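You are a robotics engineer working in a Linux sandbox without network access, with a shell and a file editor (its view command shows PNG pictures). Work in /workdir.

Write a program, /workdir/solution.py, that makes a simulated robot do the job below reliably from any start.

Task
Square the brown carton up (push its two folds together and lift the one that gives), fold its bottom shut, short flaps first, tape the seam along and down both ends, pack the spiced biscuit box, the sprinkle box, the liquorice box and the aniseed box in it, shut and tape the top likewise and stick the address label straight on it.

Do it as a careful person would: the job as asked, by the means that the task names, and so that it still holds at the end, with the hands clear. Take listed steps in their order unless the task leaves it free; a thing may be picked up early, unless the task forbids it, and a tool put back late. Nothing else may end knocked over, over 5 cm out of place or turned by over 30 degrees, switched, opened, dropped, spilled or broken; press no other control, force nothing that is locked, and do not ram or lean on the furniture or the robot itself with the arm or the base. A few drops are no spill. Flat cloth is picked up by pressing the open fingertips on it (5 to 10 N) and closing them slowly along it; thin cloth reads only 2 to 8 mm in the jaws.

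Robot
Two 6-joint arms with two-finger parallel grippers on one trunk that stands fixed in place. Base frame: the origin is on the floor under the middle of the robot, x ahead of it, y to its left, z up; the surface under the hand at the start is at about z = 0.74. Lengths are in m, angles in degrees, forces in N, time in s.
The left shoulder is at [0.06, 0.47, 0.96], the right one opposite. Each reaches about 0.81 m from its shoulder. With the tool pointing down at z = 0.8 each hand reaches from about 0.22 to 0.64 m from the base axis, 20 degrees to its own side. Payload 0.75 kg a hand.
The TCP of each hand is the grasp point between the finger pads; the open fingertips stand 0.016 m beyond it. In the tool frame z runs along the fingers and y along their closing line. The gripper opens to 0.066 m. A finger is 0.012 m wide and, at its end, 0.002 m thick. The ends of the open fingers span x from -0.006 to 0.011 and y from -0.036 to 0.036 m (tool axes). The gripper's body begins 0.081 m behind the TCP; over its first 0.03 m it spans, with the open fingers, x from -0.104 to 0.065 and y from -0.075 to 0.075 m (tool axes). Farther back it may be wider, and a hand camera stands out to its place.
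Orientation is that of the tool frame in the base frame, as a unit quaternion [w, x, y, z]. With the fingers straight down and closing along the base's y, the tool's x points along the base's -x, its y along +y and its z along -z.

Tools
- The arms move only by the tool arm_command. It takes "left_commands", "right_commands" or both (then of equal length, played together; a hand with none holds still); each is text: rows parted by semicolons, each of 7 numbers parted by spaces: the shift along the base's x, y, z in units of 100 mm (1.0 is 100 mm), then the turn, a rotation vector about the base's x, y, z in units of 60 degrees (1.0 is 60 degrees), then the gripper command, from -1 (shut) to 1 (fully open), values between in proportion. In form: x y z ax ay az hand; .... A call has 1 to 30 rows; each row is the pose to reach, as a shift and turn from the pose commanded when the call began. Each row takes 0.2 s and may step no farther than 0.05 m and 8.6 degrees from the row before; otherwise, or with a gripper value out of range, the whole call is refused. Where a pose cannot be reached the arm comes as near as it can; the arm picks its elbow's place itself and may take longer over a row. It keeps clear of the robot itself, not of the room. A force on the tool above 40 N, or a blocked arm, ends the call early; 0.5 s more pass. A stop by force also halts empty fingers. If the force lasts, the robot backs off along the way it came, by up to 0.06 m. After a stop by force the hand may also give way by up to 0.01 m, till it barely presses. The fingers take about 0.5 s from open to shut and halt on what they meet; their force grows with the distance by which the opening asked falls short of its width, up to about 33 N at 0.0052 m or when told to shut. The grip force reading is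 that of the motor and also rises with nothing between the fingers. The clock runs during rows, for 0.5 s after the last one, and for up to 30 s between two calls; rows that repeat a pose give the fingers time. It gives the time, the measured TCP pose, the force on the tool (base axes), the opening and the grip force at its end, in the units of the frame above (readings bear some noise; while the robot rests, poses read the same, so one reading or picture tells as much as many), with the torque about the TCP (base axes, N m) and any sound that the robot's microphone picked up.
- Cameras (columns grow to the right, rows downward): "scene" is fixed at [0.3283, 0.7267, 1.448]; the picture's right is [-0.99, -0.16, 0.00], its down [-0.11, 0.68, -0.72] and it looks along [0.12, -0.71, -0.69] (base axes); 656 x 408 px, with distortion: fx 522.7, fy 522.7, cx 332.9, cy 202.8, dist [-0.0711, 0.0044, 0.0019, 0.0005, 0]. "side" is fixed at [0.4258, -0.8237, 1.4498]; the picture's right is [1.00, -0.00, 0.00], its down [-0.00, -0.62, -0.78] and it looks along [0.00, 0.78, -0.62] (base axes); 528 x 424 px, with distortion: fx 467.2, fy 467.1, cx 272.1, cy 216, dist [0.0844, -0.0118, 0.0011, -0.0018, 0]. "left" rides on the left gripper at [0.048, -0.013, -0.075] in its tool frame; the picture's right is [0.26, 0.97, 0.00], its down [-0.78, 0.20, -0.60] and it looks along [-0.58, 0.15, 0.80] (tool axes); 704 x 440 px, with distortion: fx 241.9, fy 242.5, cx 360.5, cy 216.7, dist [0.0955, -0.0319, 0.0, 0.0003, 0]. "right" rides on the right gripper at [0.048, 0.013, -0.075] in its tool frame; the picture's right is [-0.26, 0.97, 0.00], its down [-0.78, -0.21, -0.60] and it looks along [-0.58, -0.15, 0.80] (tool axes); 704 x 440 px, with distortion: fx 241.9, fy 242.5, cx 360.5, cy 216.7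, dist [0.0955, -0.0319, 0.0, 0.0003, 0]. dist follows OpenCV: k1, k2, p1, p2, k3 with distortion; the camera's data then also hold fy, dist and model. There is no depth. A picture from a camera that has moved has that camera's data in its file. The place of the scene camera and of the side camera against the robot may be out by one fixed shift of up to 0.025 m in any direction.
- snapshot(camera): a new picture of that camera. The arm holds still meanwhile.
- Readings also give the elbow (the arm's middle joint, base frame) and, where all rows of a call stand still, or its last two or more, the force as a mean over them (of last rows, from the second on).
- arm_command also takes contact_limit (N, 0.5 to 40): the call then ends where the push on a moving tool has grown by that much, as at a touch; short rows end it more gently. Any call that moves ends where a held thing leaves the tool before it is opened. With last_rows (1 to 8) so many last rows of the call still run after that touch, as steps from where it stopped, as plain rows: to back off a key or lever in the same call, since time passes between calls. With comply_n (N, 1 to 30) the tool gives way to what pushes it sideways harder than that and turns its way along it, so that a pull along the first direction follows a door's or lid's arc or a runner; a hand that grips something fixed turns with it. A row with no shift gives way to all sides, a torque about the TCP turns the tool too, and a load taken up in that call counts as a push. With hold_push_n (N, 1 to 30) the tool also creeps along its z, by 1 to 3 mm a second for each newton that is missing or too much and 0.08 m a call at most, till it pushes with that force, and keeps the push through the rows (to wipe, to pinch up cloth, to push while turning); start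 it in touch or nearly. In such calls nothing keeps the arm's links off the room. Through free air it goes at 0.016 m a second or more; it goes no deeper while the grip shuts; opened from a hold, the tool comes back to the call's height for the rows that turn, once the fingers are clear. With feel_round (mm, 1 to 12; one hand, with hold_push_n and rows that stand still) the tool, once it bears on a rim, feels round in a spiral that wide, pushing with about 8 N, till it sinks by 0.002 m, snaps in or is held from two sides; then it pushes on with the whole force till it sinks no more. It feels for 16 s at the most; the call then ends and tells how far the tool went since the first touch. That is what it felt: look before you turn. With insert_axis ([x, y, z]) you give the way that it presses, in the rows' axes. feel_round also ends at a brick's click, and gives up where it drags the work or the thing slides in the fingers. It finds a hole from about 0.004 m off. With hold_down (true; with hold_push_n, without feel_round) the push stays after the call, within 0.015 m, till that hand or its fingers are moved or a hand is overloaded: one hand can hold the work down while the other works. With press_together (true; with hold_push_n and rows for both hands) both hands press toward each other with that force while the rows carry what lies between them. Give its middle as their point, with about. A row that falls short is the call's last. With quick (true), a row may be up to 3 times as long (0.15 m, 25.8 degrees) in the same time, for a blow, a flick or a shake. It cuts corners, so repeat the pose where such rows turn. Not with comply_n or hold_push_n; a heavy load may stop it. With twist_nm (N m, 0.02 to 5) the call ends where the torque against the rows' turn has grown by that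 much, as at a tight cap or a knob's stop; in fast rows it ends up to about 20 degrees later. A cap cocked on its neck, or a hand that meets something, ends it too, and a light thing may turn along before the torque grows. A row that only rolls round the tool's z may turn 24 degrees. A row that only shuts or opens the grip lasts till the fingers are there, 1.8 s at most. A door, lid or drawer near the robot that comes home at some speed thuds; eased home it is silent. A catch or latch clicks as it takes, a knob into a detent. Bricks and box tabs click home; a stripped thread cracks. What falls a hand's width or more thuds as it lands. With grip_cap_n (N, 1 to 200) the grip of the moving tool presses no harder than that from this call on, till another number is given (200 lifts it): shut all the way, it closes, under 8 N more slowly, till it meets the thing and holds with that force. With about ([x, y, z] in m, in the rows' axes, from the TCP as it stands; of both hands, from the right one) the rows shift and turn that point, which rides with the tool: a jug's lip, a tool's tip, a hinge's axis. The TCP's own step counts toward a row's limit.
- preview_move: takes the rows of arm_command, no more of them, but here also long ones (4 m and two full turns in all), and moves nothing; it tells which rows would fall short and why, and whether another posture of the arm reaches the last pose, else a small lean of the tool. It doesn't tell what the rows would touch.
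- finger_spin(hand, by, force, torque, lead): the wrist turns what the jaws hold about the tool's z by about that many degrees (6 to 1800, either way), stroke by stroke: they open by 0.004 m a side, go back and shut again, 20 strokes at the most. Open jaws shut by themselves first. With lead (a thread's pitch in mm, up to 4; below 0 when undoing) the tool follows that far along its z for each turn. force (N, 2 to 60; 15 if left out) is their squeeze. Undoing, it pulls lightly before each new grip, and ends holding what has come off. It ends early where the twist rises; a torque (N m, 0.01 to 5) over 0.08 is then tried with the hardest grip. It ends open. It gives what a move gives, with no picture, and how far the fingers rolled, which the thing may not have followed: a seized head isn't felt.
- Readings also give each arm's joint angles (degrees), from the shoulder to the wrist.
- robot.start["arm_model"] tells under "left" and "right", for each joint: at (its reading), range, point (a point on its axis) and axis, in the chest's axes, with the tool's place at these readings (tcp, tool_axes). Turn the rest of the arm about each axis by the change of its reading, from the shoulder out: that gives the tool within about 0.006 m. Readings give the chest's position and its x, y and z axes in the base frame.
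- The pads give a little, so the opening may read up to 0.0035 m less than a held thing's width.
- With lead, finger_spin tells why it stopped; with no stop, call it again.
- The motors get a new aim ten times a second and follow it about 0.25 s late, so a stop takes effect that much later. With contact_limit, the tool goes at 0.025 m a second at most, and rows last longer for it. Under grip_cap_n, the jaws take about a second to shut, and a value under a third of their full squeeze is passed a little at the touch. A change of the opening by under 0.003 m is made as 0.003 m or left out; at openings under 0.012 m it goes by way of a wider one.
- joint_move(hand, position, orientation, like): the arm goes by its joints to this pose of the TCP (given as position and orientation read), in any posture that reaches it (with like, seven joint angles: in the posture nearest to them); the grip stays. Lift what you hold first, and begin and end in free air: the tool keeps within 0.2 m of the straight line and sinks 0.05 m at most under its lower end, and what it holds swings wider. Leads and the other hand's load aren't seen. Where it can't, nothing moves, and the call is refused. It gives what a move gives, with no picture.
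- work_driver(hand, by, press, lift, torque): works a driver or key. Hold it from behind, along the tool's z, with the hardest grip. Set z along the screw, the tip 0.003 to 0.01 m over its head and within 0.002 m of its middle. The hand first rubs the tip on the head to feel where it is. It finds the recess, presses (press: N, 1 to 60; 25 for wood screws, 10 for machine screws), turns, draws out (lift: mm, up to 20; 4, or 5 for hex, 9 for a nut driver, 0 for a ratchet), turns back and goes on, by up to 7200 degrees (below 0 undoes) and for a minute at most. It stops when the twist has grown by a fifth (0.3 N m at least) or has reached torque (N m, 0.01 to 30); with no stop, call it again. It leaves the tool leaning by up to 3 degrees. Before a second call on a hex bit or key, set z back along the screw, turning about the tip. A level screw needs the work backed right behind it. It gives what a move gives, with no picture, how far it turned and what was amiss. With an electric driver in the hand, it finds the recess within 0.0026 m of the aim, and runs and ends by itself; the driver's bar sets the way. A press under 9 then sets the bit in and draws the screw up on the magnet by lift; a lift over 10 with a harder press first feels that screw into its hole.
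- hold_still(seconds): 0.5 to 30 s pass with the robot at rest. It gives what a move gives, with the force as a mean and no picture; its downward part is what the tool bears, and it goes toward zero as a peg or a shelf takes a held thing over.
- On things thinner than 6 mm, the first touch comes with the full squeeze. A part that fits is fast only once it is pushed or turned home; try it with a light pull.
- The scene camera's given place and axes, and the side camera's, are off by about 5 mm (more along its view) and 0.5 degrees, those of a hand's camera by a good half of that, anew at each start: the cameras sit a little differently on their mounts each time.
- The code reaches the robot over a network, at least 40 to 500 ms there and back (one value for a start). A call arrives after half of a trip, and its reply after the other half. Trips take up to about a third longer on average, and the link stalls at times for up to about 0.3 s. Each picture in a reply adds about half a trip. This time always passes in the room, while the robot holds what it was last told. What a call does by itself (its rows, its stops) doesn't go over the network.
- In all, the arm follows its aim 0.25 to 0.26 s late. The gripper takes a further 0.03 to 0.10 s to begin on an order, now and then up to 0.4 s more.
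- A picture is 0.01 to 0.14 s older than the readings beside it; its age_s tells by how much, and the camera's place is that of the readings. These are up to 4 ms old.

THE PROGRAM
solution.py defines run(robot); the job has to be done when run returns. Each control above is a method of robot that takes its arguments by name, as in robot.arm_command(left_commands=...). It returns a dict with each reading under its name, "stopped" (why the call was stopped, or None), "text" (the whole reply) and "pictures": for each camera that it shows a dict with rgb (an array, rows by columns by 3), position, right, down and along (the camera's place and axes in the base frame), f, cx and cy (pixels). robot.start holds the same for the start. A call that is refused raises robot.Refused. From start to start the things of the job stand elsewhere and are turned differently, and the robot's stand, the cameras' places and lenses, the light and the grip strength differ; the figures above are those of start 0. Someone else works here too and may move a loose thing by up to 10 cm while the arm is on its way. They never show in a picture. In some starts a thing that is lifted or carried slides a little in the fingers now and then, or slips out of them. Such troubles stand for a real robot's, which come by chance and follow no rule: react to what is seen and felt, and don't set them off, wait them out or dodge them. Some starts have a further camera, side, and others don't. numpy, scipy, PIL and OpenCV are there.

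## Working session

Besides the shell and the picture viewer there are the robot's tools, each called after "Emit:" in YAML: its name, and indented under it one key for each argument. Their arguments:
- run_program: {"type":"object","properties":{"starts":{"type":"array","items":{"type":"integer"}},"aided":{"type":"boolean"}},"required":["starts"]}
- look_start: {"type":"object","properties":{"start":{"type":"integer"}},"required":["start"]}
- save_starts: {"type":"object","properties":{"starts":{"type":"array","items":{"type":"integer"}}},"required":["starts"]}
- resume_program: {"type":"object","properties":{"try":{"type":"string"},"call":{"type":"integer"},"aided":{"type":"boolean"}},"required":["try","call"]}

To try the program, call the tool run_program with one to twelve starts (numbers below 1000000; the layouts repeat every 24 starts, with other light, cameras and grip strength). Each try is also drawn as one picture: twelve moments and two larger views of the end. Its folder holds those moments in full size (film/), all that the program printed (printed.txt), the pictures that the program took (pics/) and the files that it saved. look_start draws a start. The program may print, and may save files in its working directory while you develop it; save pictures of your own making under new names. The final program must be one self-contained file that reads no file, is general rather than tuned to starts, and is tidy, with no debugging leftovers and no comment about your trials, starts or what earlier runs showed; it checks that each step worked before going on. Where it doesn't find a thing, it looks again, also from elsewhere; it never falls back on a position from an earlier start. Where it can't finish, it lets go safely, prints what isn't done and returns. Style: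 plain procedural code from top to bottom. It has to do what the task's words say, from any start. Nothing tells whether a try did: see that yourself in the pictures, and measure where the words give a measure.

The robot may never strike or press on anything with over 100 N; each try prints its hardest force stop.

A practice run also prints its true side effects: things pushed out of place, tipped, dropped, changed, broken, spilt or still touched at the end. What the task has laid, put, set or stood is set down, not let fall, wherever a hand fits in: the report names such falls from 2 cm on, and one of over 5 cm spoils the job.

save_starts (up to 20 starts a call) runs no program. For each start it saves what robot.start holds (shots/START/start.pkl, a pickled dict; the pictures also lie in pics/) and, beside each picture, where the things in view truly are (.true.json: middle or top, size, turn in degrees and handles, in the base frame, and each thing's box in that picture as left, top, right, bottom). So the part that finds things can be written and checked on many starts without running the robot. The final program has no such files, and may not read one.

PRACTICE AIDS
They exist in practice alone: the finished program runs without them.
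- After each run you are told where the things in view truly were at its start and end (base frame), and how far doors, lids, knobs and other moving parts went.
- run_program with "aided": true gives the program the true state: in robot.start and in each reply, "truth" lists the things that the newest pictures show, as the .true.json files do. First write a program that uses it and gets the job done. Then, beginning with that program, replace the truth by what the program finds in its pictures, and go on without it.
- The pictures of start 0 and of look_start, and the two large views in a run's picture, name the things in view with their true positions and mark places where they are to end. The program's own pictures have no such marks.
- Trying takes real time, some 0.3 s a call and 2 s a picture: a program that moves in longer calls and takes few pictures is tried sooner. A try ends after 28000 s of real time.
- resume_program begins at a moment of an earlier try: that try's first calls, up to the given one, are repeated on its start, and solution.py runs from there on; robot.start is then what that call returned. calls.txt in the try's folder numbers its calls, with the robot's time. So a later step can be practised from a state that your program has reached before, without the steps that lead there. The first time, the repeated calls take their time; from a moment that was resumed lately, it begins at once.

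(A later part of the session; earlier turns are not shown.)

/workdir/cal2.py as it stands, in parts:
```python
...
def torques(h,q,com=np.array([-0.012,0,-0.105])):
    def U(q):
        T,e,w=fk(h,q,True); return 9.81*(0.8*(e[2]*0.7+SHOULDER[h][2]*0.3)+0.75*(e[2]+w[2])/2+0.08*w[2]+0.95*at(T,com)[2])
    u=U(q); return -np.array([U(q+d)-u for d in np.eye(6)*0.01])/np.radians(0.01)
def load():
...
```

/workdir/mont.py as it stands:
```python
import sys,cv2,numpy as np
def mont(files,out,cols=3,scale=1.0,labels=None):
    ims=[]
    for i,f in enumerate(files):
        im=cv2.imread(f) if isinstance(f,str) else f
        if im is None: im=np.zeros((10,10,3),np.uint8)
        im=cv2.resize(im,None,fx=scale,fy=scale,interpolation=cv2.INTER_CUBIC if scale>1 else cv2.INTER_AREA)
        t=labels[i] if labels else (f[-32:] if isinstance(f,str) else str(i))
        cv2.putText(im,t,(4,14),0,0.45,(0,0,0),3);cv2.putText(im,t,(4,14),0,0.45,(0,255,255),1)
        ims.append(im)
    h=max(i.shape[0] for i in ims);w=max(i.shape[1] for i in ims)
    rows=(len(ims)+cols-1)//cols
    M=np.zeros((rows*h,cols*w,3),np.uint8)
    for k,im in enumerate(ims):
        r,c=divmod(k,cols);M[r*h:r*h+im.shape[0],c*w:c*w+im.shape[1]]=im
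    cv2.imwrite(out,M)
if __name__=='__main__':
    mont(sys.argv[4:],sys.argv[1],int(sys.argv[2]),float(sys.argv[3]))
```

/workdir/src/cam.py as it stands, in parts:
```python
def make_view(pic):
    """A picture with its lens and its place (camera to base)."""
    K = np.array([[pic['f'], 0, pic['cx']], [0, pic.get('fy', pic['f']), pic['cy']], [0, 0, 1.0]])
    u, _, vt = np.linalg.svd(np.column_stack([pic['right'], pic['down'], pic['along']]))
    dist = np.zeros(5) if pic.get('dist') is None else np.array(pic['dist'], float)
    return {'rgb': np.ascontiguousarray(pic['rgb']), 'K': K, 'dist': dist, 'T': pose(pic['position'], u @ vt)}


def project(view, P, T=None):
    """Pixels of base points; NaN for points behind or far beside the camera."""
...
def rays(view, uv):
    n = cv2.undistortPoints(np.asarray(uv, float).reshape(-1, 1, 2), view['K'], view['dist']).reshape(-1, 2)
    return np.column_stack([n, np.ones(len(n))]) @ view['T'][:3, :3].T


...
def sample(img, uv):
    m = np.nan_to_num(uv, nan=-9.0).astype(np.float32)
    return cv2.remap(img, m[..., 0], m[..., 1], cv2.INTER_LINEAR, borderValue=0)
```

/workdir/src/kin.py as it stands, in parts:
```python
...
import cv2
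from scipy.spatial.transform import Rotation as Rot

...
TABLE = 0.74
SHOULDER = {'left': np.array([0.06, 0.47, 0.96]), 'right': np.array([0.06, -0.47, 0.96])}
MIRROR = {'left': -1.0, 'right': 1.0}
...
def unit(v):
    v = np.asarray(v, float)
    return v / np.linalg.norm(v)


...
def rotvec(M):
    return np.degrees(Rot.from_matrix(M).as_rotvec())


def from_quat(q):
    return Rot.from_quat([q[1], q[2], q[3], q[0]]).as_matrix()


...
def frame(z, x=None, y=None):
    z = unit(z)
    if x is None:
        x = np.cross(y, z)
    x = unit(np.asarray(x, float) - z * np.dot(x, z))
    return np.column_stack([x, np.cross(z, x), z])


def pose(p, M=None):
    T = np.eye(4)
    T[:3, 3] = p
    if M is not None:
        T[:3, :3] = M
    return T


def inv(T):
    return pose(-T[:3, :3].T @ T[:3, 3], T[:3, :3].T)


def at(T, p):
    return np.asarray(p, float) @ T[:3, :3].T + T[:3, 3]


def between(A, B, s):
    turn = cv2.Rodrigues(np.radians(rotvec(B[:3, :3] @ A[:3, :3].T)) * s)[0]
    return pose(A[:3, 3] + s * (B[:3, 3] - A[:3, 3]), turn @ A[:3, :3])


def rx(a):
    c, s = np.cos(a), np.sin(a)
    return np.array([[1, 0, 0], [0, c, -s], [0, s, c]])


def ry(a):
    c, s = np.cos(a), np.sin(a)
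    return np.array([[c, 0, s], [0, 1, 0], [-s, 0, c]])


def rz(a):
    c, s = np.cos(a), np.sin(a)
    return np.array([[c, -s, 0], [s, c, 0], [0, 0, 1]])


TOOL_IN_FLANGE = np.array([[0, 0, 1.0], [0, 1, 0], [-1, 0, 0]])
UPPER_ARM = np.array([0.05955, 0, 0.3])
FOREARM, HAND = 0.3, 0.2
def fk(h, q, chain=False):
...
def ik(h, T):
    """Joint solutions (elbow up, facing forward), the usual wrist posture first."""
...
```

View /workdir/v/a.png

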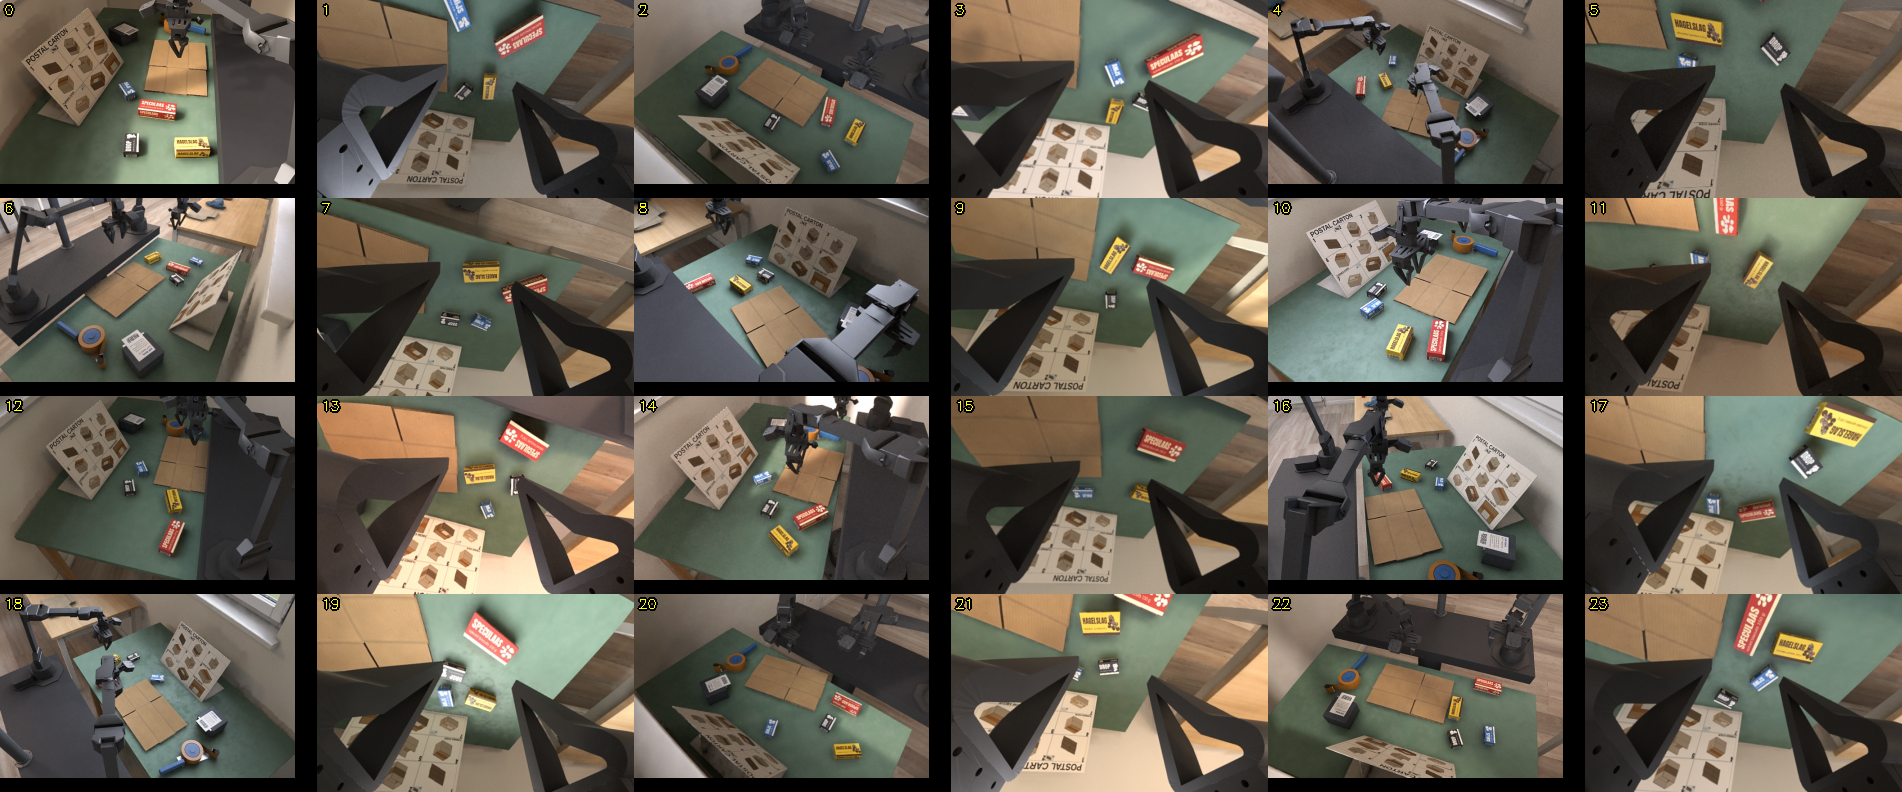

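```bash
cd /workdir; cat > src/mot.py <<'E'


HANDS = ('left', 'right')
OPEN, SHUT = 0.066, 0.0
STICKING = np.array([0.24, 0.42, 0.38, 0.15, 0.11, 0.28])
SAG = np.array([0.0, 2.2, 1.5, 2.5, 1.65, 0.0])
S = {}


def call(name, **args):
    """One call to the robot; its readings are kept."""
    reply = getattr(S['robot'], name)(**args)
    if 'left_position' in reply:
        S['read'] = reply
    return reply


def read_pose(h):
    return pose(S['read'][h + '_position'], from_quat(S['read'][h + '_orientation']))


def read_joints(h):
    return np.delete(np.array(S['read'][h + '_joint angles']), 2)


def correction(h, q, offset):
    """From where the motors say a hand is to where it is."""
    return fk(h, q + offset) @ inv(fk(h, q))


def tool(h):
    return correction(h, read_joints(h), S['offset'][h]) @ read_pose(h)


def force(h):
    return np.array(S['read'][h + '_ft_force'])


def opening(h):
    return S['read'][h + '_grip_width']


def levers(h, q):
    """How far the TCP rises per radian of each joint."""
    z = fk(h, q)[2, 3]
    return np.array([fk(h, q + d)[2, 3] - z for d in np.eye(6) * 0.1]) / np.radians(0.1)


def nearest_joints(h, T, near):
    return min(ik(h, T), key=lambda q: np.abs(q - near).sum(), default=None)


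def aim_here(h):
    S['aim'][h], S['q'][h] = tool(h), read_joints(h) + S['offset'][h]


def begin(robot):
    S.clear()
    S.update(robot=robot, read=robot.start, aim={}, sent={}, grip={}, q={}, lead={}, offset={}, mount={})
    for h in HANDS:
        q = read_joints(h)
        S['offset'][h], S['grip'][h], S['lead'][h] = np.zeros(6), OPEN, np.zeros(6)
        S['sent'][h] = fk(h, q + SAG * levers(h, q))
        aim_here(h)
    S['mount'] = {camera: np.zeros(6) for camera in robot.start['pictures']}


def with_allowance(h, T):
    """The pose to command so that the soft, sticky joints come to rest at T."""
    q = nearest_joints(h, T, S['q'][h])
    if q is None:
        return inv(correction(h, S['q'][h] - S['offset'][h], S['offset'][h])) @ T
    S['lead'][h] = np.clip(S['lead'][h] + 2 * (q - S['q'][h]), -STICKING, STICKING)
    S['q'][h] = q
    return fk(h, q - S['offset'][h] + S['lead'][h] + SAG * levers(h, q))


def play(rows, **options):
    """Sends rows of (pose, opening) per hand. False if the motion was cut short."""
    count = len(next(iter(rows.values())))
    for first in range(0, count, 30):
        texts, sent = {}, {}
        for h, own in rows.items():
            A = B = S['sent'][h]
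            lines = []
            for T, w in own[first:first + 30]:
                T = with_allowance(h, T)
                size = max(np.linalg.norm((T - B)[:3, 3]) / 0.0495, np.linalg.norm(rotvec(T[:3, :3] @ B[:3, :3].T)) / 8.5)
                B = between(B, T, 1 / max(size, 1.0))
                row = (*(10 * (B - A)[:3, 3]), *(rotvec(B[:3, :3] @ A[:3, :3].T) / 60), np.clip(w / 0.033 - 1, -1, 1))
                lines.append(' '.join('%.4f' % v for v in row))
            texts[h + '_commands'], sent[h] = ';'.join(lines), B
        reply = call('arm_command', **texts, **options)
        cut = bool(reply['stopped']) or 'out of reach' in reply['text']
        for h, own in rows.items():
            S['aim'][h], S['grip'][h] = own[first:first + 30][-1]
            S['sent'][h] = sent[h]
            if cut:
                S['sent'][h] = read_pose(h)
                aim_here(h)
        if cut:
            return False
    return True


def go(*stations, step=0.04, turn=7.5, rest=0, **options):
    """Moves through stations: dicts of hand -> pose and hand_grip -> opening."""
    used = [h for h in HANDS if any(h in s or h + '_grip' in s for s in stations)]
    now = {h: (S['aim'][h], S['grip'][h]) for h in used}
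    rows = {h: [] for h in used}
    for s in stations:
        goal = {h: (s.get(h, now[h][0]), s.get(h + '_grip', now[h][1])) for h in used}
        n = s.get('rows', 1)
        for h in used:
            A, B = now[h][0], goal[h][0]
            n = max(n, np.linalg.norm(B[:3, 3] - A[:3, 3]) / s.get('step', step),
                    np.linalg.norm(rotvec(B[:3, :3] @ A[:3, :3].T)) / s.get('turn', turn))
        n = int(np.ceil(n - 1e-6))
        for h in used:
            rows[h] += [(between(now[h][0], goal[h][0], k / n), goal[h][1]) for k in range(1, n + 1)]
        now = goal
    for h in used:
        rows[h] += [now[h]] * rest
    return play(rows, **options)


def posture(h, T):
    """The usual joint angles for a pose, or None."""
    return next((q for q in ik(h, T) if abs(q[3]) < 115), None)


def swing(goals, floor=0.0, **options):
    """Moves hands to poses along their joints, with the TCP kept above a floor on the way."""
    ends = {h: (S['q'][h].copy(), posture(h, T)) for h, T in goals.items()}
    n = 2
    for h, (a, b) in ends.items():
        way = [fk(h, a + (b - a) * s) for s in np.linspace(0, 1, 9)]
        for A, B in zip(way, way[1:]):
            n = max(n, 8 * np.linalg.norm((B - A)[:3, 3]) / 0.04, 8 * np.linalg.norm(rotvec(B[:3, :3] @ A[:3, :3].T)) / 7.5)
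    stations = []
    for s in np.linspace(0, 1, int(np.ceil(n)) + 1)[1:]:
        station = {h: fk(h, a + (b - a) * s) for h, (a, b) in ends.items()}
        for h, T in station.items():
            T[2, 3] = max(T[2, 3], min(floor, (1 - s) * S['aim'][h][2, 3] + s * goals[h][2, 3]))
        stations.append(station)
    return go(*stations, step=0.05, turn=8.5, **options)


def shifted(T, d):
    return pose(T[:3, 3] + np.asarray(d, float), T[:3, :3])


def settle(goals, tolerance=0.0015, tries=2):
    """Makes up for the sag and friction of the joints, in free air."""
    for _ in range(tries):
        miss = {h: T[:3, 3] - tool(h)[:3, 3] for h, T in goals.items()}
        if max(np.linalg.norm(d) for d in miss.values()) < tolerance:
            return
        go({h: shifted(S['aim'][h], np.clip(d, -0.02, 0.02)) for h, d in miss.items()}, rest=1)


def camera_pose(view, offset, mount):
    T = view['read'] @ small_pose(mount)
    return T if offset is None else correction(view['camera'], view['q'], offset) @ T


def look(camera):
    view = make_view(call('snapshot', camera=camera)['pictures'][camera])
    view.update(camera=camera, read=view['T'])
    if camera in HANDS:
        view.update(q=read_joints(camera), opening=opening(camera), tool=read_pose(camera))
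    view['T'] = camera_pose(view, S['offset'].get(camera), S['mount'][camera])
    return view
E
cat >> src/kin.py <<'E'


def small_pose(x):
    """A pose from a shift in mm and a rotation vector in degrees."""
    return pose(np.asarray(x[:3]) / 1000, cv2.Rodrigues(np.radians(x[3:6]))[0])
E
sed -i 's/^from scipy.spatial.transform import Rotation as Rot/from scipy.ndimage import gaussian_filter1d\nfrom scipy.optimize import least_squares\nfrom scipy.spatial.transform import Rotation as Rot/' src/kin.py
cat > src/see.py <<'E'


LONG, SHORT, DEEP, CARD = 0.24, 0.17, 0.101, 0.0035
FINGER = np.array([(x, y, z) for z, xs, ys in ((0.018, (-0.008, 0.011), (-0.002, 0.005)),
                                                (-0.035, (-0.011, 0.028), (-0.002, 0.026)),
                                                (-0.062, (-0.014, 0.034), (-0.002, 0.036)))
                   for x in xs for y in ys])
LENS = {h: pose([0.048, 0.013 * m, -0.075], frame([-0.577, -0.1535 * m, 0.802], x=[-0.257 * m, 0.966, 0]))
        for h, m in MIRROR.items()}


def clear_of_fingers(view):
    """1 where a picture isn't covered by the fingers of its own hand."""
    mask = np.ones(view['rgb'].shape[:2], np.uint8)
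    if view['camera'] in HANDS:
        for side in (1, -1):
            c = at(inv(LENS[view['camera']]), (FINGER + [0, view['opening'] / 2, 0]) * [1, side, 1])
            uv = c[:, :2] / np.maximum(c[:, 2:], 0.004) * 1.04 * view['K'][0, 0] + view['K'][:2, 2]
            cv2.fillConvexPoly(mask, cv2.convexHull(uv.astype(np.int32)), 0)
    return cv2.erode(mask, np.ones((11, 11), np.uint8))


def colours(view):
    """Redness, yellowness and brightness of each pixel."""
    if 'colours' not in view:
        f = cv2.GaussianBlur(view['rgb'].astype(np.float32), (0, 0), 0.8) + 4
        view['colours'] = np.log(f[..., 0] / f[..., 1]), np.log(f[..., 1] / f[..., 2]), f.max(2)
        view['clear'] = clear_of_fingers(view).astype(np.float32)
    return view['colours']


def ramp(v, a, b):
    return np.clip((v - a) / (b - a), 0, 1)


def card_colour(view):
    red, yellow, bright = colours(view)
    return (ramp(red, 0.0, 0.1) * ramp(red, 0.55, 0.45) * ramp(yellow, 0.1, 0.18) * ramp(yellow, 0.68, 0.55)
            * ramp(bright, 30, 50))


def table_colour(view):
    red, yellow, bright = colours(view)
    return ramp(red, 0.03, -0.04) * ramp(yellow, -0.1, -0.03) * ramp(bright, 20, 35)


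def warmth(view):
    f = view['rgb'].astype(np.float32)
    return cv2.GaussianBlur(2 * f[..., 0] - f[..., 1] - f[..., 2], (0, 0), 0.6) / 100


def edge_samples(a, b, inward, spacing=0.006):
    """Points along an edge, each with a second point along it and a third inside its face."""
    a, b = np.array(a, float), np.array(b, float)
    P = a + (b - a) * np.linspace(0.07, 0.93, max(3, int(np.linalg.norm(b - a) / spacing)))[:, None]
    return np.stack([P, P + 0.002 * unit(b - a), P + 0.002 * unit(inward)], 1)


def find_edges(view, field, samples, reach, least=0.04):
    """Searches across each edge sample for the steepest rise of a field toward its inside."""
    p, along, inside = np.moveaxis(project(view, samples), 1, 0)
    n = (along - p)[:, ::-1] * [-1, 1]
    n *= (np.sign(((inside - p) * n).sum(1)) / (np.linalg.norm(n, axis=1) + 1e-9))[:, None]
    s = np.arange(-reach - 3, reach + 3.01, 0.5)
    uv = p[:, None] + n[:, None] * s[:, None]
    seen = cv2.erode((sample(view['clear'], uv) > 0.99).astype(np.uint8), np.ones((1, 11), np.uint8), borderValue=0)
    rise = gaussian_filter1d(sample(field, uv), 1.5 if reach < 10 else 3, axis=1, order=1) * seen
    k = np.clip((rise * (1 - 0.4 * np.abs(s) / reach)).argmax(1), 1, len(s) - 2)
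    i = np.arange(len(k))
    a, b, c = rise[i, k - 1], rise[i, k], rise[i, k + 1]
    good = np.flatnonzero((b > least) & (a > 0) & (c > 0))
    at_s = s[k] + np.clip(0.25 * (a - c) / np.minimum(a - 2 * b + c, -1e-6), -0.25, 0.25)
    return good, (p + n * at_s[:, None])[good], n[good]


def edge_misses(view, P, found, T=None):
    good, uv, n = found
    return np.nan_to_num(((project(view, P[good], T) - uv) * n).sum(1), nan=50.0)


def level_pose(x, y, yaw, z=TABLE):
    return pose([x, y, z], rz(np.radians(yaw)))


def flat_outline():
    """The upper outline of the flat carton, about the middle of its lower long wall."""
    low, high, a, d, c = 2 * CARD, 0.0132, LONG / 2, LONG / 2 - SHORT, -LONG / 2 - SHORT
    edges = [edge_samples([-0.05, a, low], [0.05, a, low], [0, -1, 0]),
             edge_samples([-0.05, c, high], [0.05, c, high], [0, 1, 0])]
    for s in (1, -1):
        edges += [edge_samples([s * 0.1335, a - 0.003, low], [s * 0.1335, d + 0.003, high], [-s, 0, 0]),
                  edge_samples([s * 0.1375, d - 0.003, high], [s * 0.1375, c + 0.003, high], [-s, 0, 0]),
                  edge_samples([s * 0.055, a - 0.003, low], [s * 0.133, a - 0.003, low], [0, -1, 0]),
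                  edge_samples([s * 0.055, c + 0.003, high], [s * 0.137, c + 0.003, high], [0, 1, 0])]
    return np.concatenate(edges)


def calibrate(views, place):
    """Fits joint offsets, camera mounts and the flat carton's place to pictures of its outline."""
    cameras = sorted({v['camera'] for v in views})
    outline = flat_outline()
    spread = [60, 60, 20] + [1.2, 0.8, 0.8, 2.5, 2.5, 5] * 2
    for camera in cameras:
        spread += [3.5, 3.5, 5, 0.3, 0.3, 0.3] if camera in HANDS else [15, 15, 15, 0.6, 0.6, 0.6]
    spread = np.array(spread)

    def unpack(x):
        x = x * spread
        C = level_pose(place[0] + x[0] / 1000, place[1] + x[1] / 1000, place[2] + x[2])
        return C, dict(zip(HANDS, x[3:15].reshape(2, 6))), dict(zip(cameras, x[15:].reshape(-1, 6)))

    def misses(x):
        C, offset, mount = unpack(x)
        P = at(C, outline[:, 0])
        return [edge_misses(v, P, f, camera_pose(v, offset.get(v['camera']), mount[v['camera']]))
                for v, f in zip(views, found)]

    x = np.zeros(len(spread))
    for reach in (50, 35, 20, 10, 5, 3):
        C, offset, mount = unpack(x)
        found = []
        for v in views:
            v['T'] = camera_pose(v, offset.get(v['camera']), mount[v['camera']])
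            coarse = card_colour(v) * (1 - table_colour(v))
            found.append(find_edges(v, coarse if reach > 8 else warmth(v), at(C, outline), reach))
        for _ in range(3):
            r = np.concatenate(misses(x))
            J = np.array([np.concatenate(misses(x + d)) - r for d in np.eye(len(x)) * 0.01]).T / 0.01
            scale = max(reach / 5, 0.5)
            w = 1 / (1 + (r / scale) ** 2) / (4 * scale) ** 2
            x = x - np.linalg.solve(J.T @ (J * w[:, None]) + np.eye(len(x)), J.T @ (w * r) + x)
    agree = [int((np.abs(r) < 1).sum()) for r in misses(x)]
    return (*unpack(x), agree)
E
cat > cal3.py <<'E'
from dev import *
exec(open('src/mot.py').read()+open('src/see.py').read())
import time
for s in (18,10,3):
    D=pickle.load(open(f'runs/018_start{s}/cal.pkl','rb'));C0=D['C']
    V=[]
    for d in D['data']:
        v=d['v'];v.update(camera=d['h'],read=v['T'],q=d['q'],opening=0.066);V.append(v)
    ref=None
    for sub in (V,V[0::5],V[1::5],V[2::5],V[3::5]):
        t=time.time()
        C,off,mt,ag=calibrate(sub,[C0[0,3]+0.015,C0[1,3]-0.01,np.degrees(np.arctan2(C0[1,0],C0[0,0]))+2])
        tips=[]
        for h in HANDS:
            for T in (pose([0.4,0.1*-MIRROR[h],0.78],frame([0,0,-1],x=[-1,0,0])),pose([0.4,0.1*-MIRROR[h],0.85],frame([0,MIRROR[h],-1],x=[0,0,1]))):
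                q=posture(h,T);tips.append((inv(C)@fk(h,q+off[h]))[:3,3]*1000)
        tips=np.array(tips);ref=tips if ref is None else ref
        print(s,len(sub),'%.0fs'%(time.time()-t),((C-C0)[:3,3]*1000).round(1)[:2],rotvec(C[:3,:3]@C0[:3,:3].T)[2].round(1),off['left'].round(1),off['right'].round(1),mt['left'][:3].round(1),mt['right'][:3].round(1),min(ag),np.abs(tips-ref).max(0).round(1))
    if s==10:
        ims=[]
        for v in (V[3],V[40]):
            im=v['rgb'].copy();im[v['clear']<1]=im[v['clear']<1]//2+np.array([0,0,100],'uint8');ims.append(im[:,:,::-1].copy())
        mont(ims,'v/a.png',2,1)
E
python3 cal3.py
```

```text
18 72 7s [5.  5.4] 0.9 [-2.  -0.3  0.2  3.1  0.7  1.3] [-0.3  0.3 -0.5  2.8 -2.3 -0.8] [3.3 0.9 1.3] [-0.1 -0.9  0.3] 14 [0. 0. 0.]
18 15 1s [3.5 7.5] 1.1 [-2.  -0.2  0.2  3.1  0.8  1.4] [-0.1 -0.  -0.4  2.9 -2.3 -0.8] [ 3.6  0.8 -0.9] [-0.5 -0.7  2.3] 100 [1.  1.8 1.7]
18 15 1s [4.4 5.9] 0.8 [-2.  -0.1  0.1  3.2  0.8  1.2] [-0.3  0.2 -0.5  2.9 -2.2 -0.7] [3.4 1.6 0.4] [ 0.8 -0.3  1.1] 38 [0.5 0.7 1. ]
18 14 1s [5.  5.6] 0.9 [-2.  -0.2  0.1  3.1  0.7  1.4] [-0.3  0.2 -0.5  2.8 -2.3 -0.8] [3.4 0.8 0.9] [ 0.4 -0.4  0.4] 86 [0.1 0.4 0.3]
18 14 1s [4.3 4.2] 1.1 [-2.  -0.2  0.2  3.2  0.6  1.4] [-0.4  0.1 -0.3  2.9 -2.3 -0.9] [3.1 2.6 1.3] [-0.1 -1.   0.3] 98 [1.1 1.7 0.6]
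10 72 7s [0.3 1. ] 0.2 [ 0.   0.  -0.3 -0.2  0.8  5.7] [ 0.4  0.6 -0.9 -0.6  0.1  7. ] [ 1.2  4.  -6. ] [ 0.3  2.2 -2.7] 65 [0. 0. 0.]
10 15 1s [-0.2  0.9] 0.2 [ 0.1  0.  -0.3 -0.2  0.8  5.7] [ 0.4  0.5 -0.8 -0.7  0.1  7.1] [ 0.8  4.1 -6.5] [ 1.1  2.  -2.3] 77 [0.2 0.2 0.4]
10 15 1s [0.2 1.4] 0.2 [-0.  -0.2 -0.  -0.2  0.7  5.8] [ 0.4  0.5 -0.7 -0.6 -0.   7. ] [ 0.4  4.2 -5.2] [ 1.1  2.2 -1.8] 66 [0.5 0.9 0.8]
10 14 1s [-0.9  1.9] 0.4 [-0.1 -0.3  0.1 -0.1  0.7  5.8] [ 0.6  0.6 -0.8 -0.7  0.   7. ] [ 0.3  3.9 -5.1] [ 0.5  2.1 -2.6] 98 [1.1 0.8 1.3]
10 14 1s [0.3 0.3] 0.5 [-0.  -0.4  0.1 -0.1  0.6  5.6] [ 0.4  0.6 -0.8 -0.7  0.1  6.9] [ 1.   4.  -2.1] [ 0.4  0.7 -2.1] 62 [1.7 2.  2.2]
3 72 6s [-1.5 -5.2] -0.4 [ 0.8  0.  -0.6  0.3 -1.2  2. ] [ 0.3  0.4 -0.4 -1.9  1.7  2.8] [1.9 2.5 3.4] [0.1 0.4 2.2] 46 [0. 0. 0.]
3 15 1s [-1.7 -5.4] -0.4 [ 0.8  0.1 -0.7  0.3 -1.1  2. ] [ 0.2  0.3 -0.4 -1.8  1.7  2.9] [1.  2.1 3.6] [ 1.1 -0.4  2.5] 47 [0.7 0.5 0.5]
3 15 1s [-1.4 -5.1] -0.6 [ 0.9 -0.1 -0.5  0.2 -1.2  2. ] [ 0.4  0.2 -0.1 -1.9  1.5  2.9] [1.5 2.4 3.8] [0.4 1.7 1.8] 88 [1.4 0.4 0.4]
3 14 1s [-0.5 -5.4] -0.4 [ 0.7 -0.1 -0.5  0.4 -1.4  1.9] [ 0.1 -0.1 -0.1 -1.9  1.5  2.6] [1.3 1.9 4.6] [ 0.4 -0.1  4. ] 81 [0.3 1.5 2.5]
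3 14 1s [-2.6 -5.2] -0.1 [ 0.8  0.4 -0.9  0.5 -1.1  2.2] [ 0.2  0.1 -0.2 -1.9  1.6  2.5] [1.1 3.3 2.1] [-0.8  0.6  2.7] 80 [2.7 1.  2.1]
```

View /workdir/v/a.png

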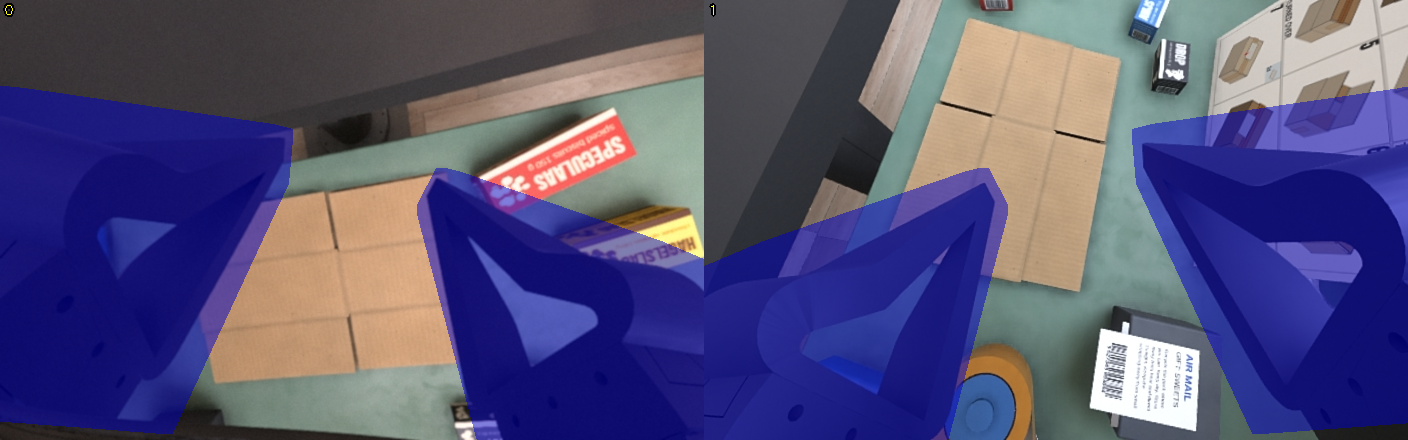

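```bash
cd /workdir; cat > cal4.py <<'E'
from dev import *
exec(open('src/mot.py').read()+open('src/see.py').read())
from cal2 import torques
def fk2(h,q,e):
    m=MIRROR[h];a=np.radians(q)
    R2=rz(m*a[0])@ry(a[1]);el=SHOULDER[h]+R2@(UPPER_ARM+np.array([0,0,e[0]/1000]))
    R3=R2@ry(a[2]-np.pi/2);w=el+R3[:,0]*(FOREARM+e[1]/1000);R6=R3@rx(m*a[3])@ry(a[4])@rx(m*a[5])
    return pose(w+R6[:,0]*HAND,R6@TOOL_IN_FLANGE)
for s in (18,10,3):
    D=pickle.load(open(f'runs/018_start{s}/cal.pkl','rb'));C0=D['C'];V=[]
    for d in D['data']:
        v=d['v'];v.update(camera=d['h'],read=v['T'],q=d['q'],opening=0.066,tau=torques(d['h'],d['q']),dq=d['dq']);V.append(v)
    C,off,mt,ag=calibrate(V,[C0[0,3],C0[1,3],np.degrees(np.arctan2(C0[1,0],C0[0,0]))])
    O=flat_outline()
    for h in HANDS:
        W=[v for v in V if v['camera']==h]
        for v in W: v['T']=camera_pose(v,off[h],mt[h]);v['f']=find_edges(v,warmth(v),at(C,O),4)
        for name,act in (('none',[]),('base xy',[0,1]),('base xyz',[0,1,2]),('base6',[0,1,2,3,4]),('xyz+sag',[0,1,2,5,6,7,8]),('xyz+len',[0,1,2,9,10]),('xyz+dir',[0,1,2,*range(11,17)]),('xyz+size',[0,1,2,17,18])):
            def res(x):
                e=np.zeros(19);e[act]=x[12:]
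                B=pose(SHOULDER[h])@small_pose([*e[:5],0])@pose(-SHOULDER[h])
                P=at(C0,O[:,0]+np.sign(O[:,0]-[0,-0.085,0])*[e[17]/1000,e[18]/1000,0]*np.abs(O[:,2]-O[:,0])/0.002)
                return np.concatenate([edge_misses(v,P,v['f'],B@fk2(h,v['q']+x[:6]+np.r_[0,e[5:9]*v['tau'][1:5],0]+e[11:17]*v['dq'],e[9:11])@inv(fk(h,v['q']))@v['read']@small_pose(x[6:12])) for v in W]+[x[9:12]/0.3*2])
            r=least_squares(res,np.r_[off[h],mt[h],np.zeros(len(act))],loss='soft_l1',f_scale=0.5,max_nfev=15)
            print(s,h,'%-9s'%name,'%.0f'%r.cost,'med%.2f'%np.median(np.abs(r.fun)),r.x[:6].round(1),r.x[6:9].round(1),r.x[12:].round(2))
E
python3 cal4.py 2>&1 | head -60
```

```text
18 left none      451 med0.21 [-1.3 -0.2  0.1  3.1  0.7  1.3] [3.5 1.  1.5] []
18 left base xy   405 med0.22 [-1.1 -0.2  0.1  3.1  0.7  1.4] [3.3 1.  1.4] [2.13 1.38]
18 left base xyz  394 med0.21 [-1.1 -0.1  0.1  3.1  0.7  1.4] [3.3 0.8 1.5] [2.09 1.34 1.58]
18 left base6     382 med0.21 [-1.   0.2 -0.   3.1  0.7  1.4] [3.3 1.1 1.3] [ 1.97  1.95  0.72 -0.24 -0.12]
18 left xyz+sag   391 med0.21 [-1.1 -0.2  0.2  3.1  0.7  1.3] [3.3 1.1 1.1] [ 2.    0.99  0.39  0.01 -0.01 -0.05 -0.07]
18 left xyz+len   352 med0.23 [-1.  -0.3  0.2  3.1  0.6  1.4] [3.4 1.1 0.9] [ 3.22  0.09  0.87 -2.09 -0.86]
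18 left xyz+dir   388 med0.21 [-1.  -0.1  0.1  3.1  0.7  1.4] [3.3 0.8 1.4] [ 2.23  1.21  1.35 -0.   -0.   -0.   -0.01  0.01  0.01]
18 left xyz+size  349 med0.20 [-1.  -0.3  0.1  3.1  0.6  1.4] [3.5 0.7 1.4] [1.62 2.74 0.94 0.52 1.19]
18 right none      2248 med1.08 [-0.3  0.7 -0.3  2.9 -2.1 -0.5] [ 1.5 -1.5 -6.7] []
18 right base xy   412 med0.22 [-1.2  0.3 -0.6  2.8 -2.3 -0.8] [-0.  -0.9  0.4] [-12.76   0.02]
18 right base xyz  409 med0.22 [-1.2  0.4 -0.6  2.8 -2.3 -0.8] [ 0.  -1.1  0.4] [-12.79   0.08   0.66]
18 right base6     382 med0.20 [-1.2  0.3 -0.6  2.9 -2.3 -0.7] [-0.3 -1.2  0.6] [-13.12   0.43   0.71  -0.17  -0.07]
18 right xyz+sag   401 med0.22 [-1.2  0.6 -0.8  2.9 -2.3 -0.7] [ 0.1 -1.1  0.2] [-13.02  -0.07   1.04  -0.01   0.03  -0.02  -0.09]
18 right xyz+len   407 med0.23 [-1.2  0.3 -0.6  2.8 -2.3 -0.7] [ 0.1 -1.   0.2] [-12.51   0.25   0.33  -0.42  -0.16]
18 right xyz+dir   406 med0.22 [-1.2  0.4 -0.6  2.8 -2.3 -0.8] [ 0.  -1.1  0.4] [-12.83   0.13   0.79   0.01   0.01   0.01   0.     0.     0.  ]
18 right xyz+size  375 med0.21 [-1.2  0.3 -0.6  2.9 -2.3 -0.7] [-0.2 -1.1  0.4] [-12.76  -0.71   0.23   0.01   0.64]
10 left none      367 med0.22 [ 0.1  0.1 -0.4 -0.2  0.8  5.7] [ 1.3  4.1 -6.1] []
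10 left base xy   354 med0.20 [ 0.1  0.1 -0.4 -0.2  0.9  5.7] [ 1.3  4.1 -6.5] [ 0.2  -0.71]
10 left base xyz  349 med0.19 [ 0.1 -0.  -0.3 -0.2  0.9  5.7] [ 1.2  4.2 -6.5] [ 0.27 -0.69 -0.89]
10 left base6     331 med0.19 [ 0.1 -0.1 -0.3 -0.2  0.9  5.7] [ 1.2  4.1 -6.5] [ 1.02 -0.79  0.35  0.05  0.26]
10 left xyz+sag   341 med0.19 [ 0.1 -0.  -0.3 -0.2  0.9  5.7] [ 1.3  4.  -6.1] [ 0.5  -0.75 -0.31 -0.   -0.    0.11  0.03]
10 left xyz+len   313 med0.22 [ 0.1 -0.2 -0.2 -0.2  0.9  5.7] [ 1.3  4.6 -7.2] [ 1.22 -1.82 -1.54 -1.87 -0.67]
10 left xyz+dir   338 med0.19 [ 0.1 -0.1 -0.2 -0.2  0.9  5.7] [ 1.3  4.2 -6.5] [ 0.51 -0.89 -1.28  0.   -0.01 -0.01 -0.02  0.    0.01]
10 left xyz+size  317 med0.21 [ 0.1 -0.2 -0.3 -0.2  0.9  5.7] [ 1.3  4.3 -6.8] [-0.18  0.52 -1.53  0.58  1.14]
10 right none      674 med0.35 [ 0.4  0.7 -0.8 -0.6  0.1  7.2] [ 0.4  1.9 -3.2] []
10 right base xy   570 med0.27 [ 0.   0.7 -0.9 -0.6  0.1  7. ] [ 0.2  2.1 -3. ] [-3.19  1.57]
10 right base xyz  566 med0.27 [ 0.   0.8 -0.9 -0.6  0.1  7. ] [ 0.3  1.8 -2.9] [-3.11  1.6   0.88]
10 right base6     499 med0.22 [ 0.1  0.4 -0.8 -0.6  0.1  7. ] [-0.   1.5 -2.3] [-3.71  2.1   0.96 -0.37 -0.11]
10 right xyz+sag   560 med0.26 [ 0.   1.  -1.1 -0.6  0.1  7. ] [ 0.5  1.5 -2.7] [-3.31  1.39  1.85 -0.01  0.02  0.05 -0.03]
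10 right xyz+len   564 med0.27 [ 0.   0.7 -0.9 -0.6  0.1  7. ] [ 0.3  1.8 -2.9] [-3.25  1.54  1.01 -0.24  0.31]
10 right xyz+dir   555 med0.27 [ 0.   0.8 -0.9 -0.6  0.1  7. ] [ 0.4  1.7 -3.1] [-3.2   1.63  1.14 -0.01 -0.02  0.    0.    0.01 -0.  ]
10 right xyz+size  498 med0.20 [ 0.1  0.5 -0.8 -0.6  0.1  7. ] [-0.3  1.9 -2.8] [-3.1   0.42 -0.51 -0.07  0.89]
3 left none      606 med0.36 [ 0.4 -0.  -0.3  0.3 -1.1  2.2] [2.2 2.7 1.5] []
3 left base xy   494 med0.25 [ 0.2  0.1 -0.6  0.3 -1.2  1.9] [2.2 2.6 2.4] [-3.94  0.36]
3 left base xyz  489 med0.25 [ 0.2 -0.  -0.5  0.3 -1.1  1.9] [2.2 2.7 2.3] [-3.97  0.27 -1.06]
3 left base6     428 med0.24 [ 0.2  0.  -0.6  0.2 -1.1  1.8] [2.1 2.8 2.1] [-2.17  0.52  0.86 -0.11  0.43]
3 left xyz+sag   484 med0.24 [ 0.2  0.  -0.5  0.3 -1.1  1.9] [2.2 2.7 2.1] [-3.88  0.11 -0.78 -0.   -0.01  0.04 -0.04]
3 left xyz+len   470 med0.27 [ 0.2 -0.2 -0.5  0.3 -1.2  1.9] [2.2 3.  1.9] [-2.87 -0.78 -1.7  -1.54 -0.82]
3 left xyz+dir   487 med0.25 [ 0.2 -0.1 -0.5  0.3 -1.1  1.9] [2.1 2.7 2.3] [-3.95  0.21 -1.01  0.    0.    0.   -0.01  0.   -0.  ]
3 left xyz+size  465 med0.26 [ 0.2 -0.2 -0.5  0.3 -1.2  1.9] [2.2 2.6 2.2] [-4.37  1.96 -1.86  0.55  1.17]
3 right none      1470 med0.69 [ 0.5  0.3 -0.6 -1.8  1.5  2.5] [-0.6  1.2  4.9] []
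3 right base xy   501 med0.28 [ 0.4  0.5 -0.5 -2.   1.7  2.6] [-0.3  0.6  1.5] [2.71 5.36]
3 right base xyz  498 med0.28 [ 0.4  0.4 -0.5 -2.   1.8  2.6] [-0.3  0.6  1.6] [ 2.69  5.27 -0.55]
3 right base6     419 med0.22 [ 0.4  0.1 -0.4 -1.9  1.8  2.6] [-0.6  0.1  1.8] [ 2.69  6.13  0.06 -0.34  0.03]
3 right xyz+sag   472 med0.27 [ 0.4  0.  -0.3 -1.9  1.7  2.6] [-0.4  0.4  1.8] [ 3.73  5.66 -0.34  0.02  0.02  0.25  0.06]
3 right xyz+len   491 med0.29 [ 0.3  0.3 -0.4 -2.   1.8  2.6] [-0.3  0.9  1. ] [ 3.03  5.74 -0.67 -0.76 -0.21]
3 right xyz+dir   492 med0.28 [ 0.3  0.4 -0.5 -2.   1.8  2.6] [-0.2  0.7  1.4] [ 2.58  5.37 -0.68 -0.01 -0.02 -0.02  0.    0.    0.04]
3 right xyz+size  403 med0.21 [ 0.4  0.2 -0.4 -1.9  1.8  2.6] [-0.5  0.5  1.5] [ 2.72  4.02 -1.16  0.    1.02]
```

```bash
cd /workdir; python3 - <<'E'
import re
s=open('src/mot.py').read()
s=s.replace('''def correction(h, q, offset):
    """From where the motors say a hand is to where it is."""
    return fk(h, q + offset) @ inv(fk(h, q))
''','''def correction(h, q, offset):
    """From where the motors say a hand is to where it is. An offset holds six joint angles and the base's shift."""
    return shifted(fk(h, q + offset[:6]), offset[6:] / 1000) @ inv(fk(h, q))
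''')
s=s.replace('''    return min(ik(h, T), key=lambda q: np.abs(q - near).sum(), default=None)
''','''    return min(postures(h, T), key=lambda q: np.abs(q - near).sum(), default=None)
''')
s=s.replace('''def nearest_joints(''','''def postures(h, T):
    return ik(h, shifted(T, -S['offset'][h][6:] / 1000))


def reached(h, q):
    return shifted(fk(h, q), S['offset'][h][6:] / 1000)


def nearest_joints(''')
s=s.replace("read_joints(h) + S['offset'][h]\n","read_joints(h) + S['offset'][h][:6]\n")
s=s.replace("= np.zeros(6), OPEN, np.zeros(6)","= np.zeros(9), OPEN, np.zeros(6)")
s=s.replace("S['q'][h] - S['offset'][h], S['offset'][h])) @ T","S['q'][h] - S['offset'][h][:6], S['offset'][h])) @ T")
s=s.replace("fk(h, q - S['offset'][h] + S['lead']","fk(h, q - S['offset'][h][:6] + S['lead']")
s=s.replace("for q in ik(h, T) if abs","for q in postures(h, T) if abs")
s=s.replace("station = {h: fk(h, a + (b - a) * s)","station = {h: reached(h, a + (b - a) * s)")
s=s.replace('''def shifted(T, d):
    return pose(T[:3, 3] + np.asarray(d, float), T[:3, :3])


''','')
open('src/mot.py','w').write(s)
s=open('src/kin.py').read()
s=s.replace('''def inv(T):''','''def shifted(T, d):
    return pose(T[:3, 3] + np.asarray(d, float), T[:3, :3])


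def inv(T):''')
open('src/kin.py','w').write(s)
s=open('src/see.py').read()
s=s.replace("def calibrate(views, place):","def calibrate(views, place, doubt=(60, 60, 20)):")
s=s.replace("spread = [60, 60, 20] + [1.2, 0.8, 0.8, 2.5, 2.5, 5] * 2","spread = list(doubt) + [1.2, 0.8, 0.8, 2.5, 2.5, 5, 7, 7, 0.7] * 2")
s=s.replace("x[3:15].reshape(2, 6))), dict(zip(cameras, x[15:]","x[3:21].reshape(2, 9))), dict(zip(cameras, x[21:]")
open('src/see.py','w').write(s)
E
cat > cal5.py <<'E'
from dev import *
exec(open('src/mot.py').read()+open('src/see.py').read())
O=flat_outline()
seg=np.r_[0,np.cumsum(np.linalg.norm(np.diff(O[:,0],axis=0),axis=1)>0.0085)]
for s in (18,10,3):
    D=pickle.load(open(f'runs/018_start{s}/cal.pkl','rb'));C0=D['C'];V=[]
    for d in D['data']:
        v=d['v'];v.update(camera=d['h'],read=v['T'],q=d['q'],opening=0.066);V.append(v)
    C,off,mt,ag=calibrate(V,[C0[0,3],C0[1,3],np.degrees(np.arctan2(C0[1,0],C0[0,0]))])
    print(s,((C-C0)[:3,3]*1000).round(1)[:2],rotvec(C[:3,:3]@C0[:3,:3].T)[2].round(1),off,mt)
    rows=[]
    for v in V:
        v['T']=camera_pose(v,off[v['camera']],mt[v['camera']]);g,uv,n=find_edges(v,warmth(v),at(C,O),4)
        if len(g)==0: continue
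        P=at(C,O[g,0]);d=rays(v,uv);o=v['T'][:3,3];X=o+d*((P[:,2]-o[2])/d[:,2])[:,None]
        inw=(at(C,O[g,2])-P)/0.002
        rows+=list(zip(seg[g],-((X-P)*inw).sum(1)*1000,((o-P)*-inw).sum(1)/(o[2]-P[:,2])))
    R=np.array(rows)
    if s==18: print([O[seg==k,0].mean(0).round(3).tolist() for k in range(seg.max()+1)])
    for nm,sel in (('hidden side',R[:,2]<0),('visible side',R[:,2]>0)):
        print(nm,[round(float(np.median(R[(R[:,0]==k)&sel,1])),1) if ((R[:,0]==k)&sel).sum()>10 else None for k in range(seg.max()+1)])
E
python3 cal5.py
```

```text
18 [4.1 4.1] 0.7 {'left': array([-1.6611, -0.2025,  0.122 ,  3.1401,  0.6757,  1.3682,  1.7412,  1.3736,  0.5678]), 'right': array([-0.5087,  0.2917, -0.5701,  2.8547, -2.2936, -0.7644, -2.75  , -0.4962,  0.175 ])} {'left': array([3.2679, 0.9029, 1.5453, 0.0129, 0.1073, 0.0528]), 'right': array([-0.0119, -0.8527,  0.4774, -0.1158,  0.0774,  0.0395])}
[[0.0, 0.12, 0.007], [0.0, -0.29, 0.013], [0.134, 0.035, 0.01], [0.138, -0.17, 0.013], [0.094, 0.117, 0.007], [0.096, -0.287, 0.013], [-0.134, 0.035, 0.01], [-0.138, -0.17, 0.013], [-0.094, 0.117, 0.007], [-0.096, -0.287, 0.013]]
hidden side [0.2, 0.2, 0.2, -0.3, 0.0, 0.4, 0.3, -0.3, 0.6, 0.1]
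visible side [1.2, 0.8, None, None, 0.0, 0.2, 0.3, -0.2, 0.2, -0.3]
10 [0.8 0.8] 0.2 {'left': array([-0.06  , -0.0036, -0.2924, -0.1772,  0.862 ,  5.6441,  0.039 , -1.0285, -0.4601]), 'right': array([ 0.1859,  0.6848, -0.8648, -0.6231,  0.1053,  6.9597, -0.8683,  1.606 ,  0.237 ])} {'left': array([ 1.2254,  4.1481, -6.3451, -0.2175, -0.0913, -0.1057]), 'right': array([ 0.2418,  2.0367, -3.1852,  0.2192,  0.1489,  0.1505])}
hidden side [0.3, 0.2, 0.4, -0.3, 0.1, 0.4, 0.3, -0.3, 0.7, -0.2]
visible side [1.2, 1.0, None, None, -0.1, 0.2, 2.4, -0.3, -0.0, -0.2]
3 [ 0.2 -4.2] -0.3 {'left': array([ 0.4548,  0.0433, -0.5725,  0.2563, -1.1525,  1.8701, -1.5292, -2.6653, -0.3882]), 'right': array([-0.0308,  0.4329, -0.4846, -1.9608,  1.7538,  2.543 ,  0.1728,  3.4565, -0.3066])} {'left': array([ 2.0302,  2.6139,  1.9653, -0.1588, -0.1035, -0.1075]), 'right': array([-0.3248,  0.688 ,  1.5641, -0.1562, -0.0014,  0.0152])}
hidden side [0.4, 0.3, 0.3, -0.4, 0.4, 0.8, 0.6, -0.3, 0.7, -0.5]
visible side [0.9, 1.2, None, None, -0.3, 0.4, 3.5, -0.2, -0.1, -0.1]
```

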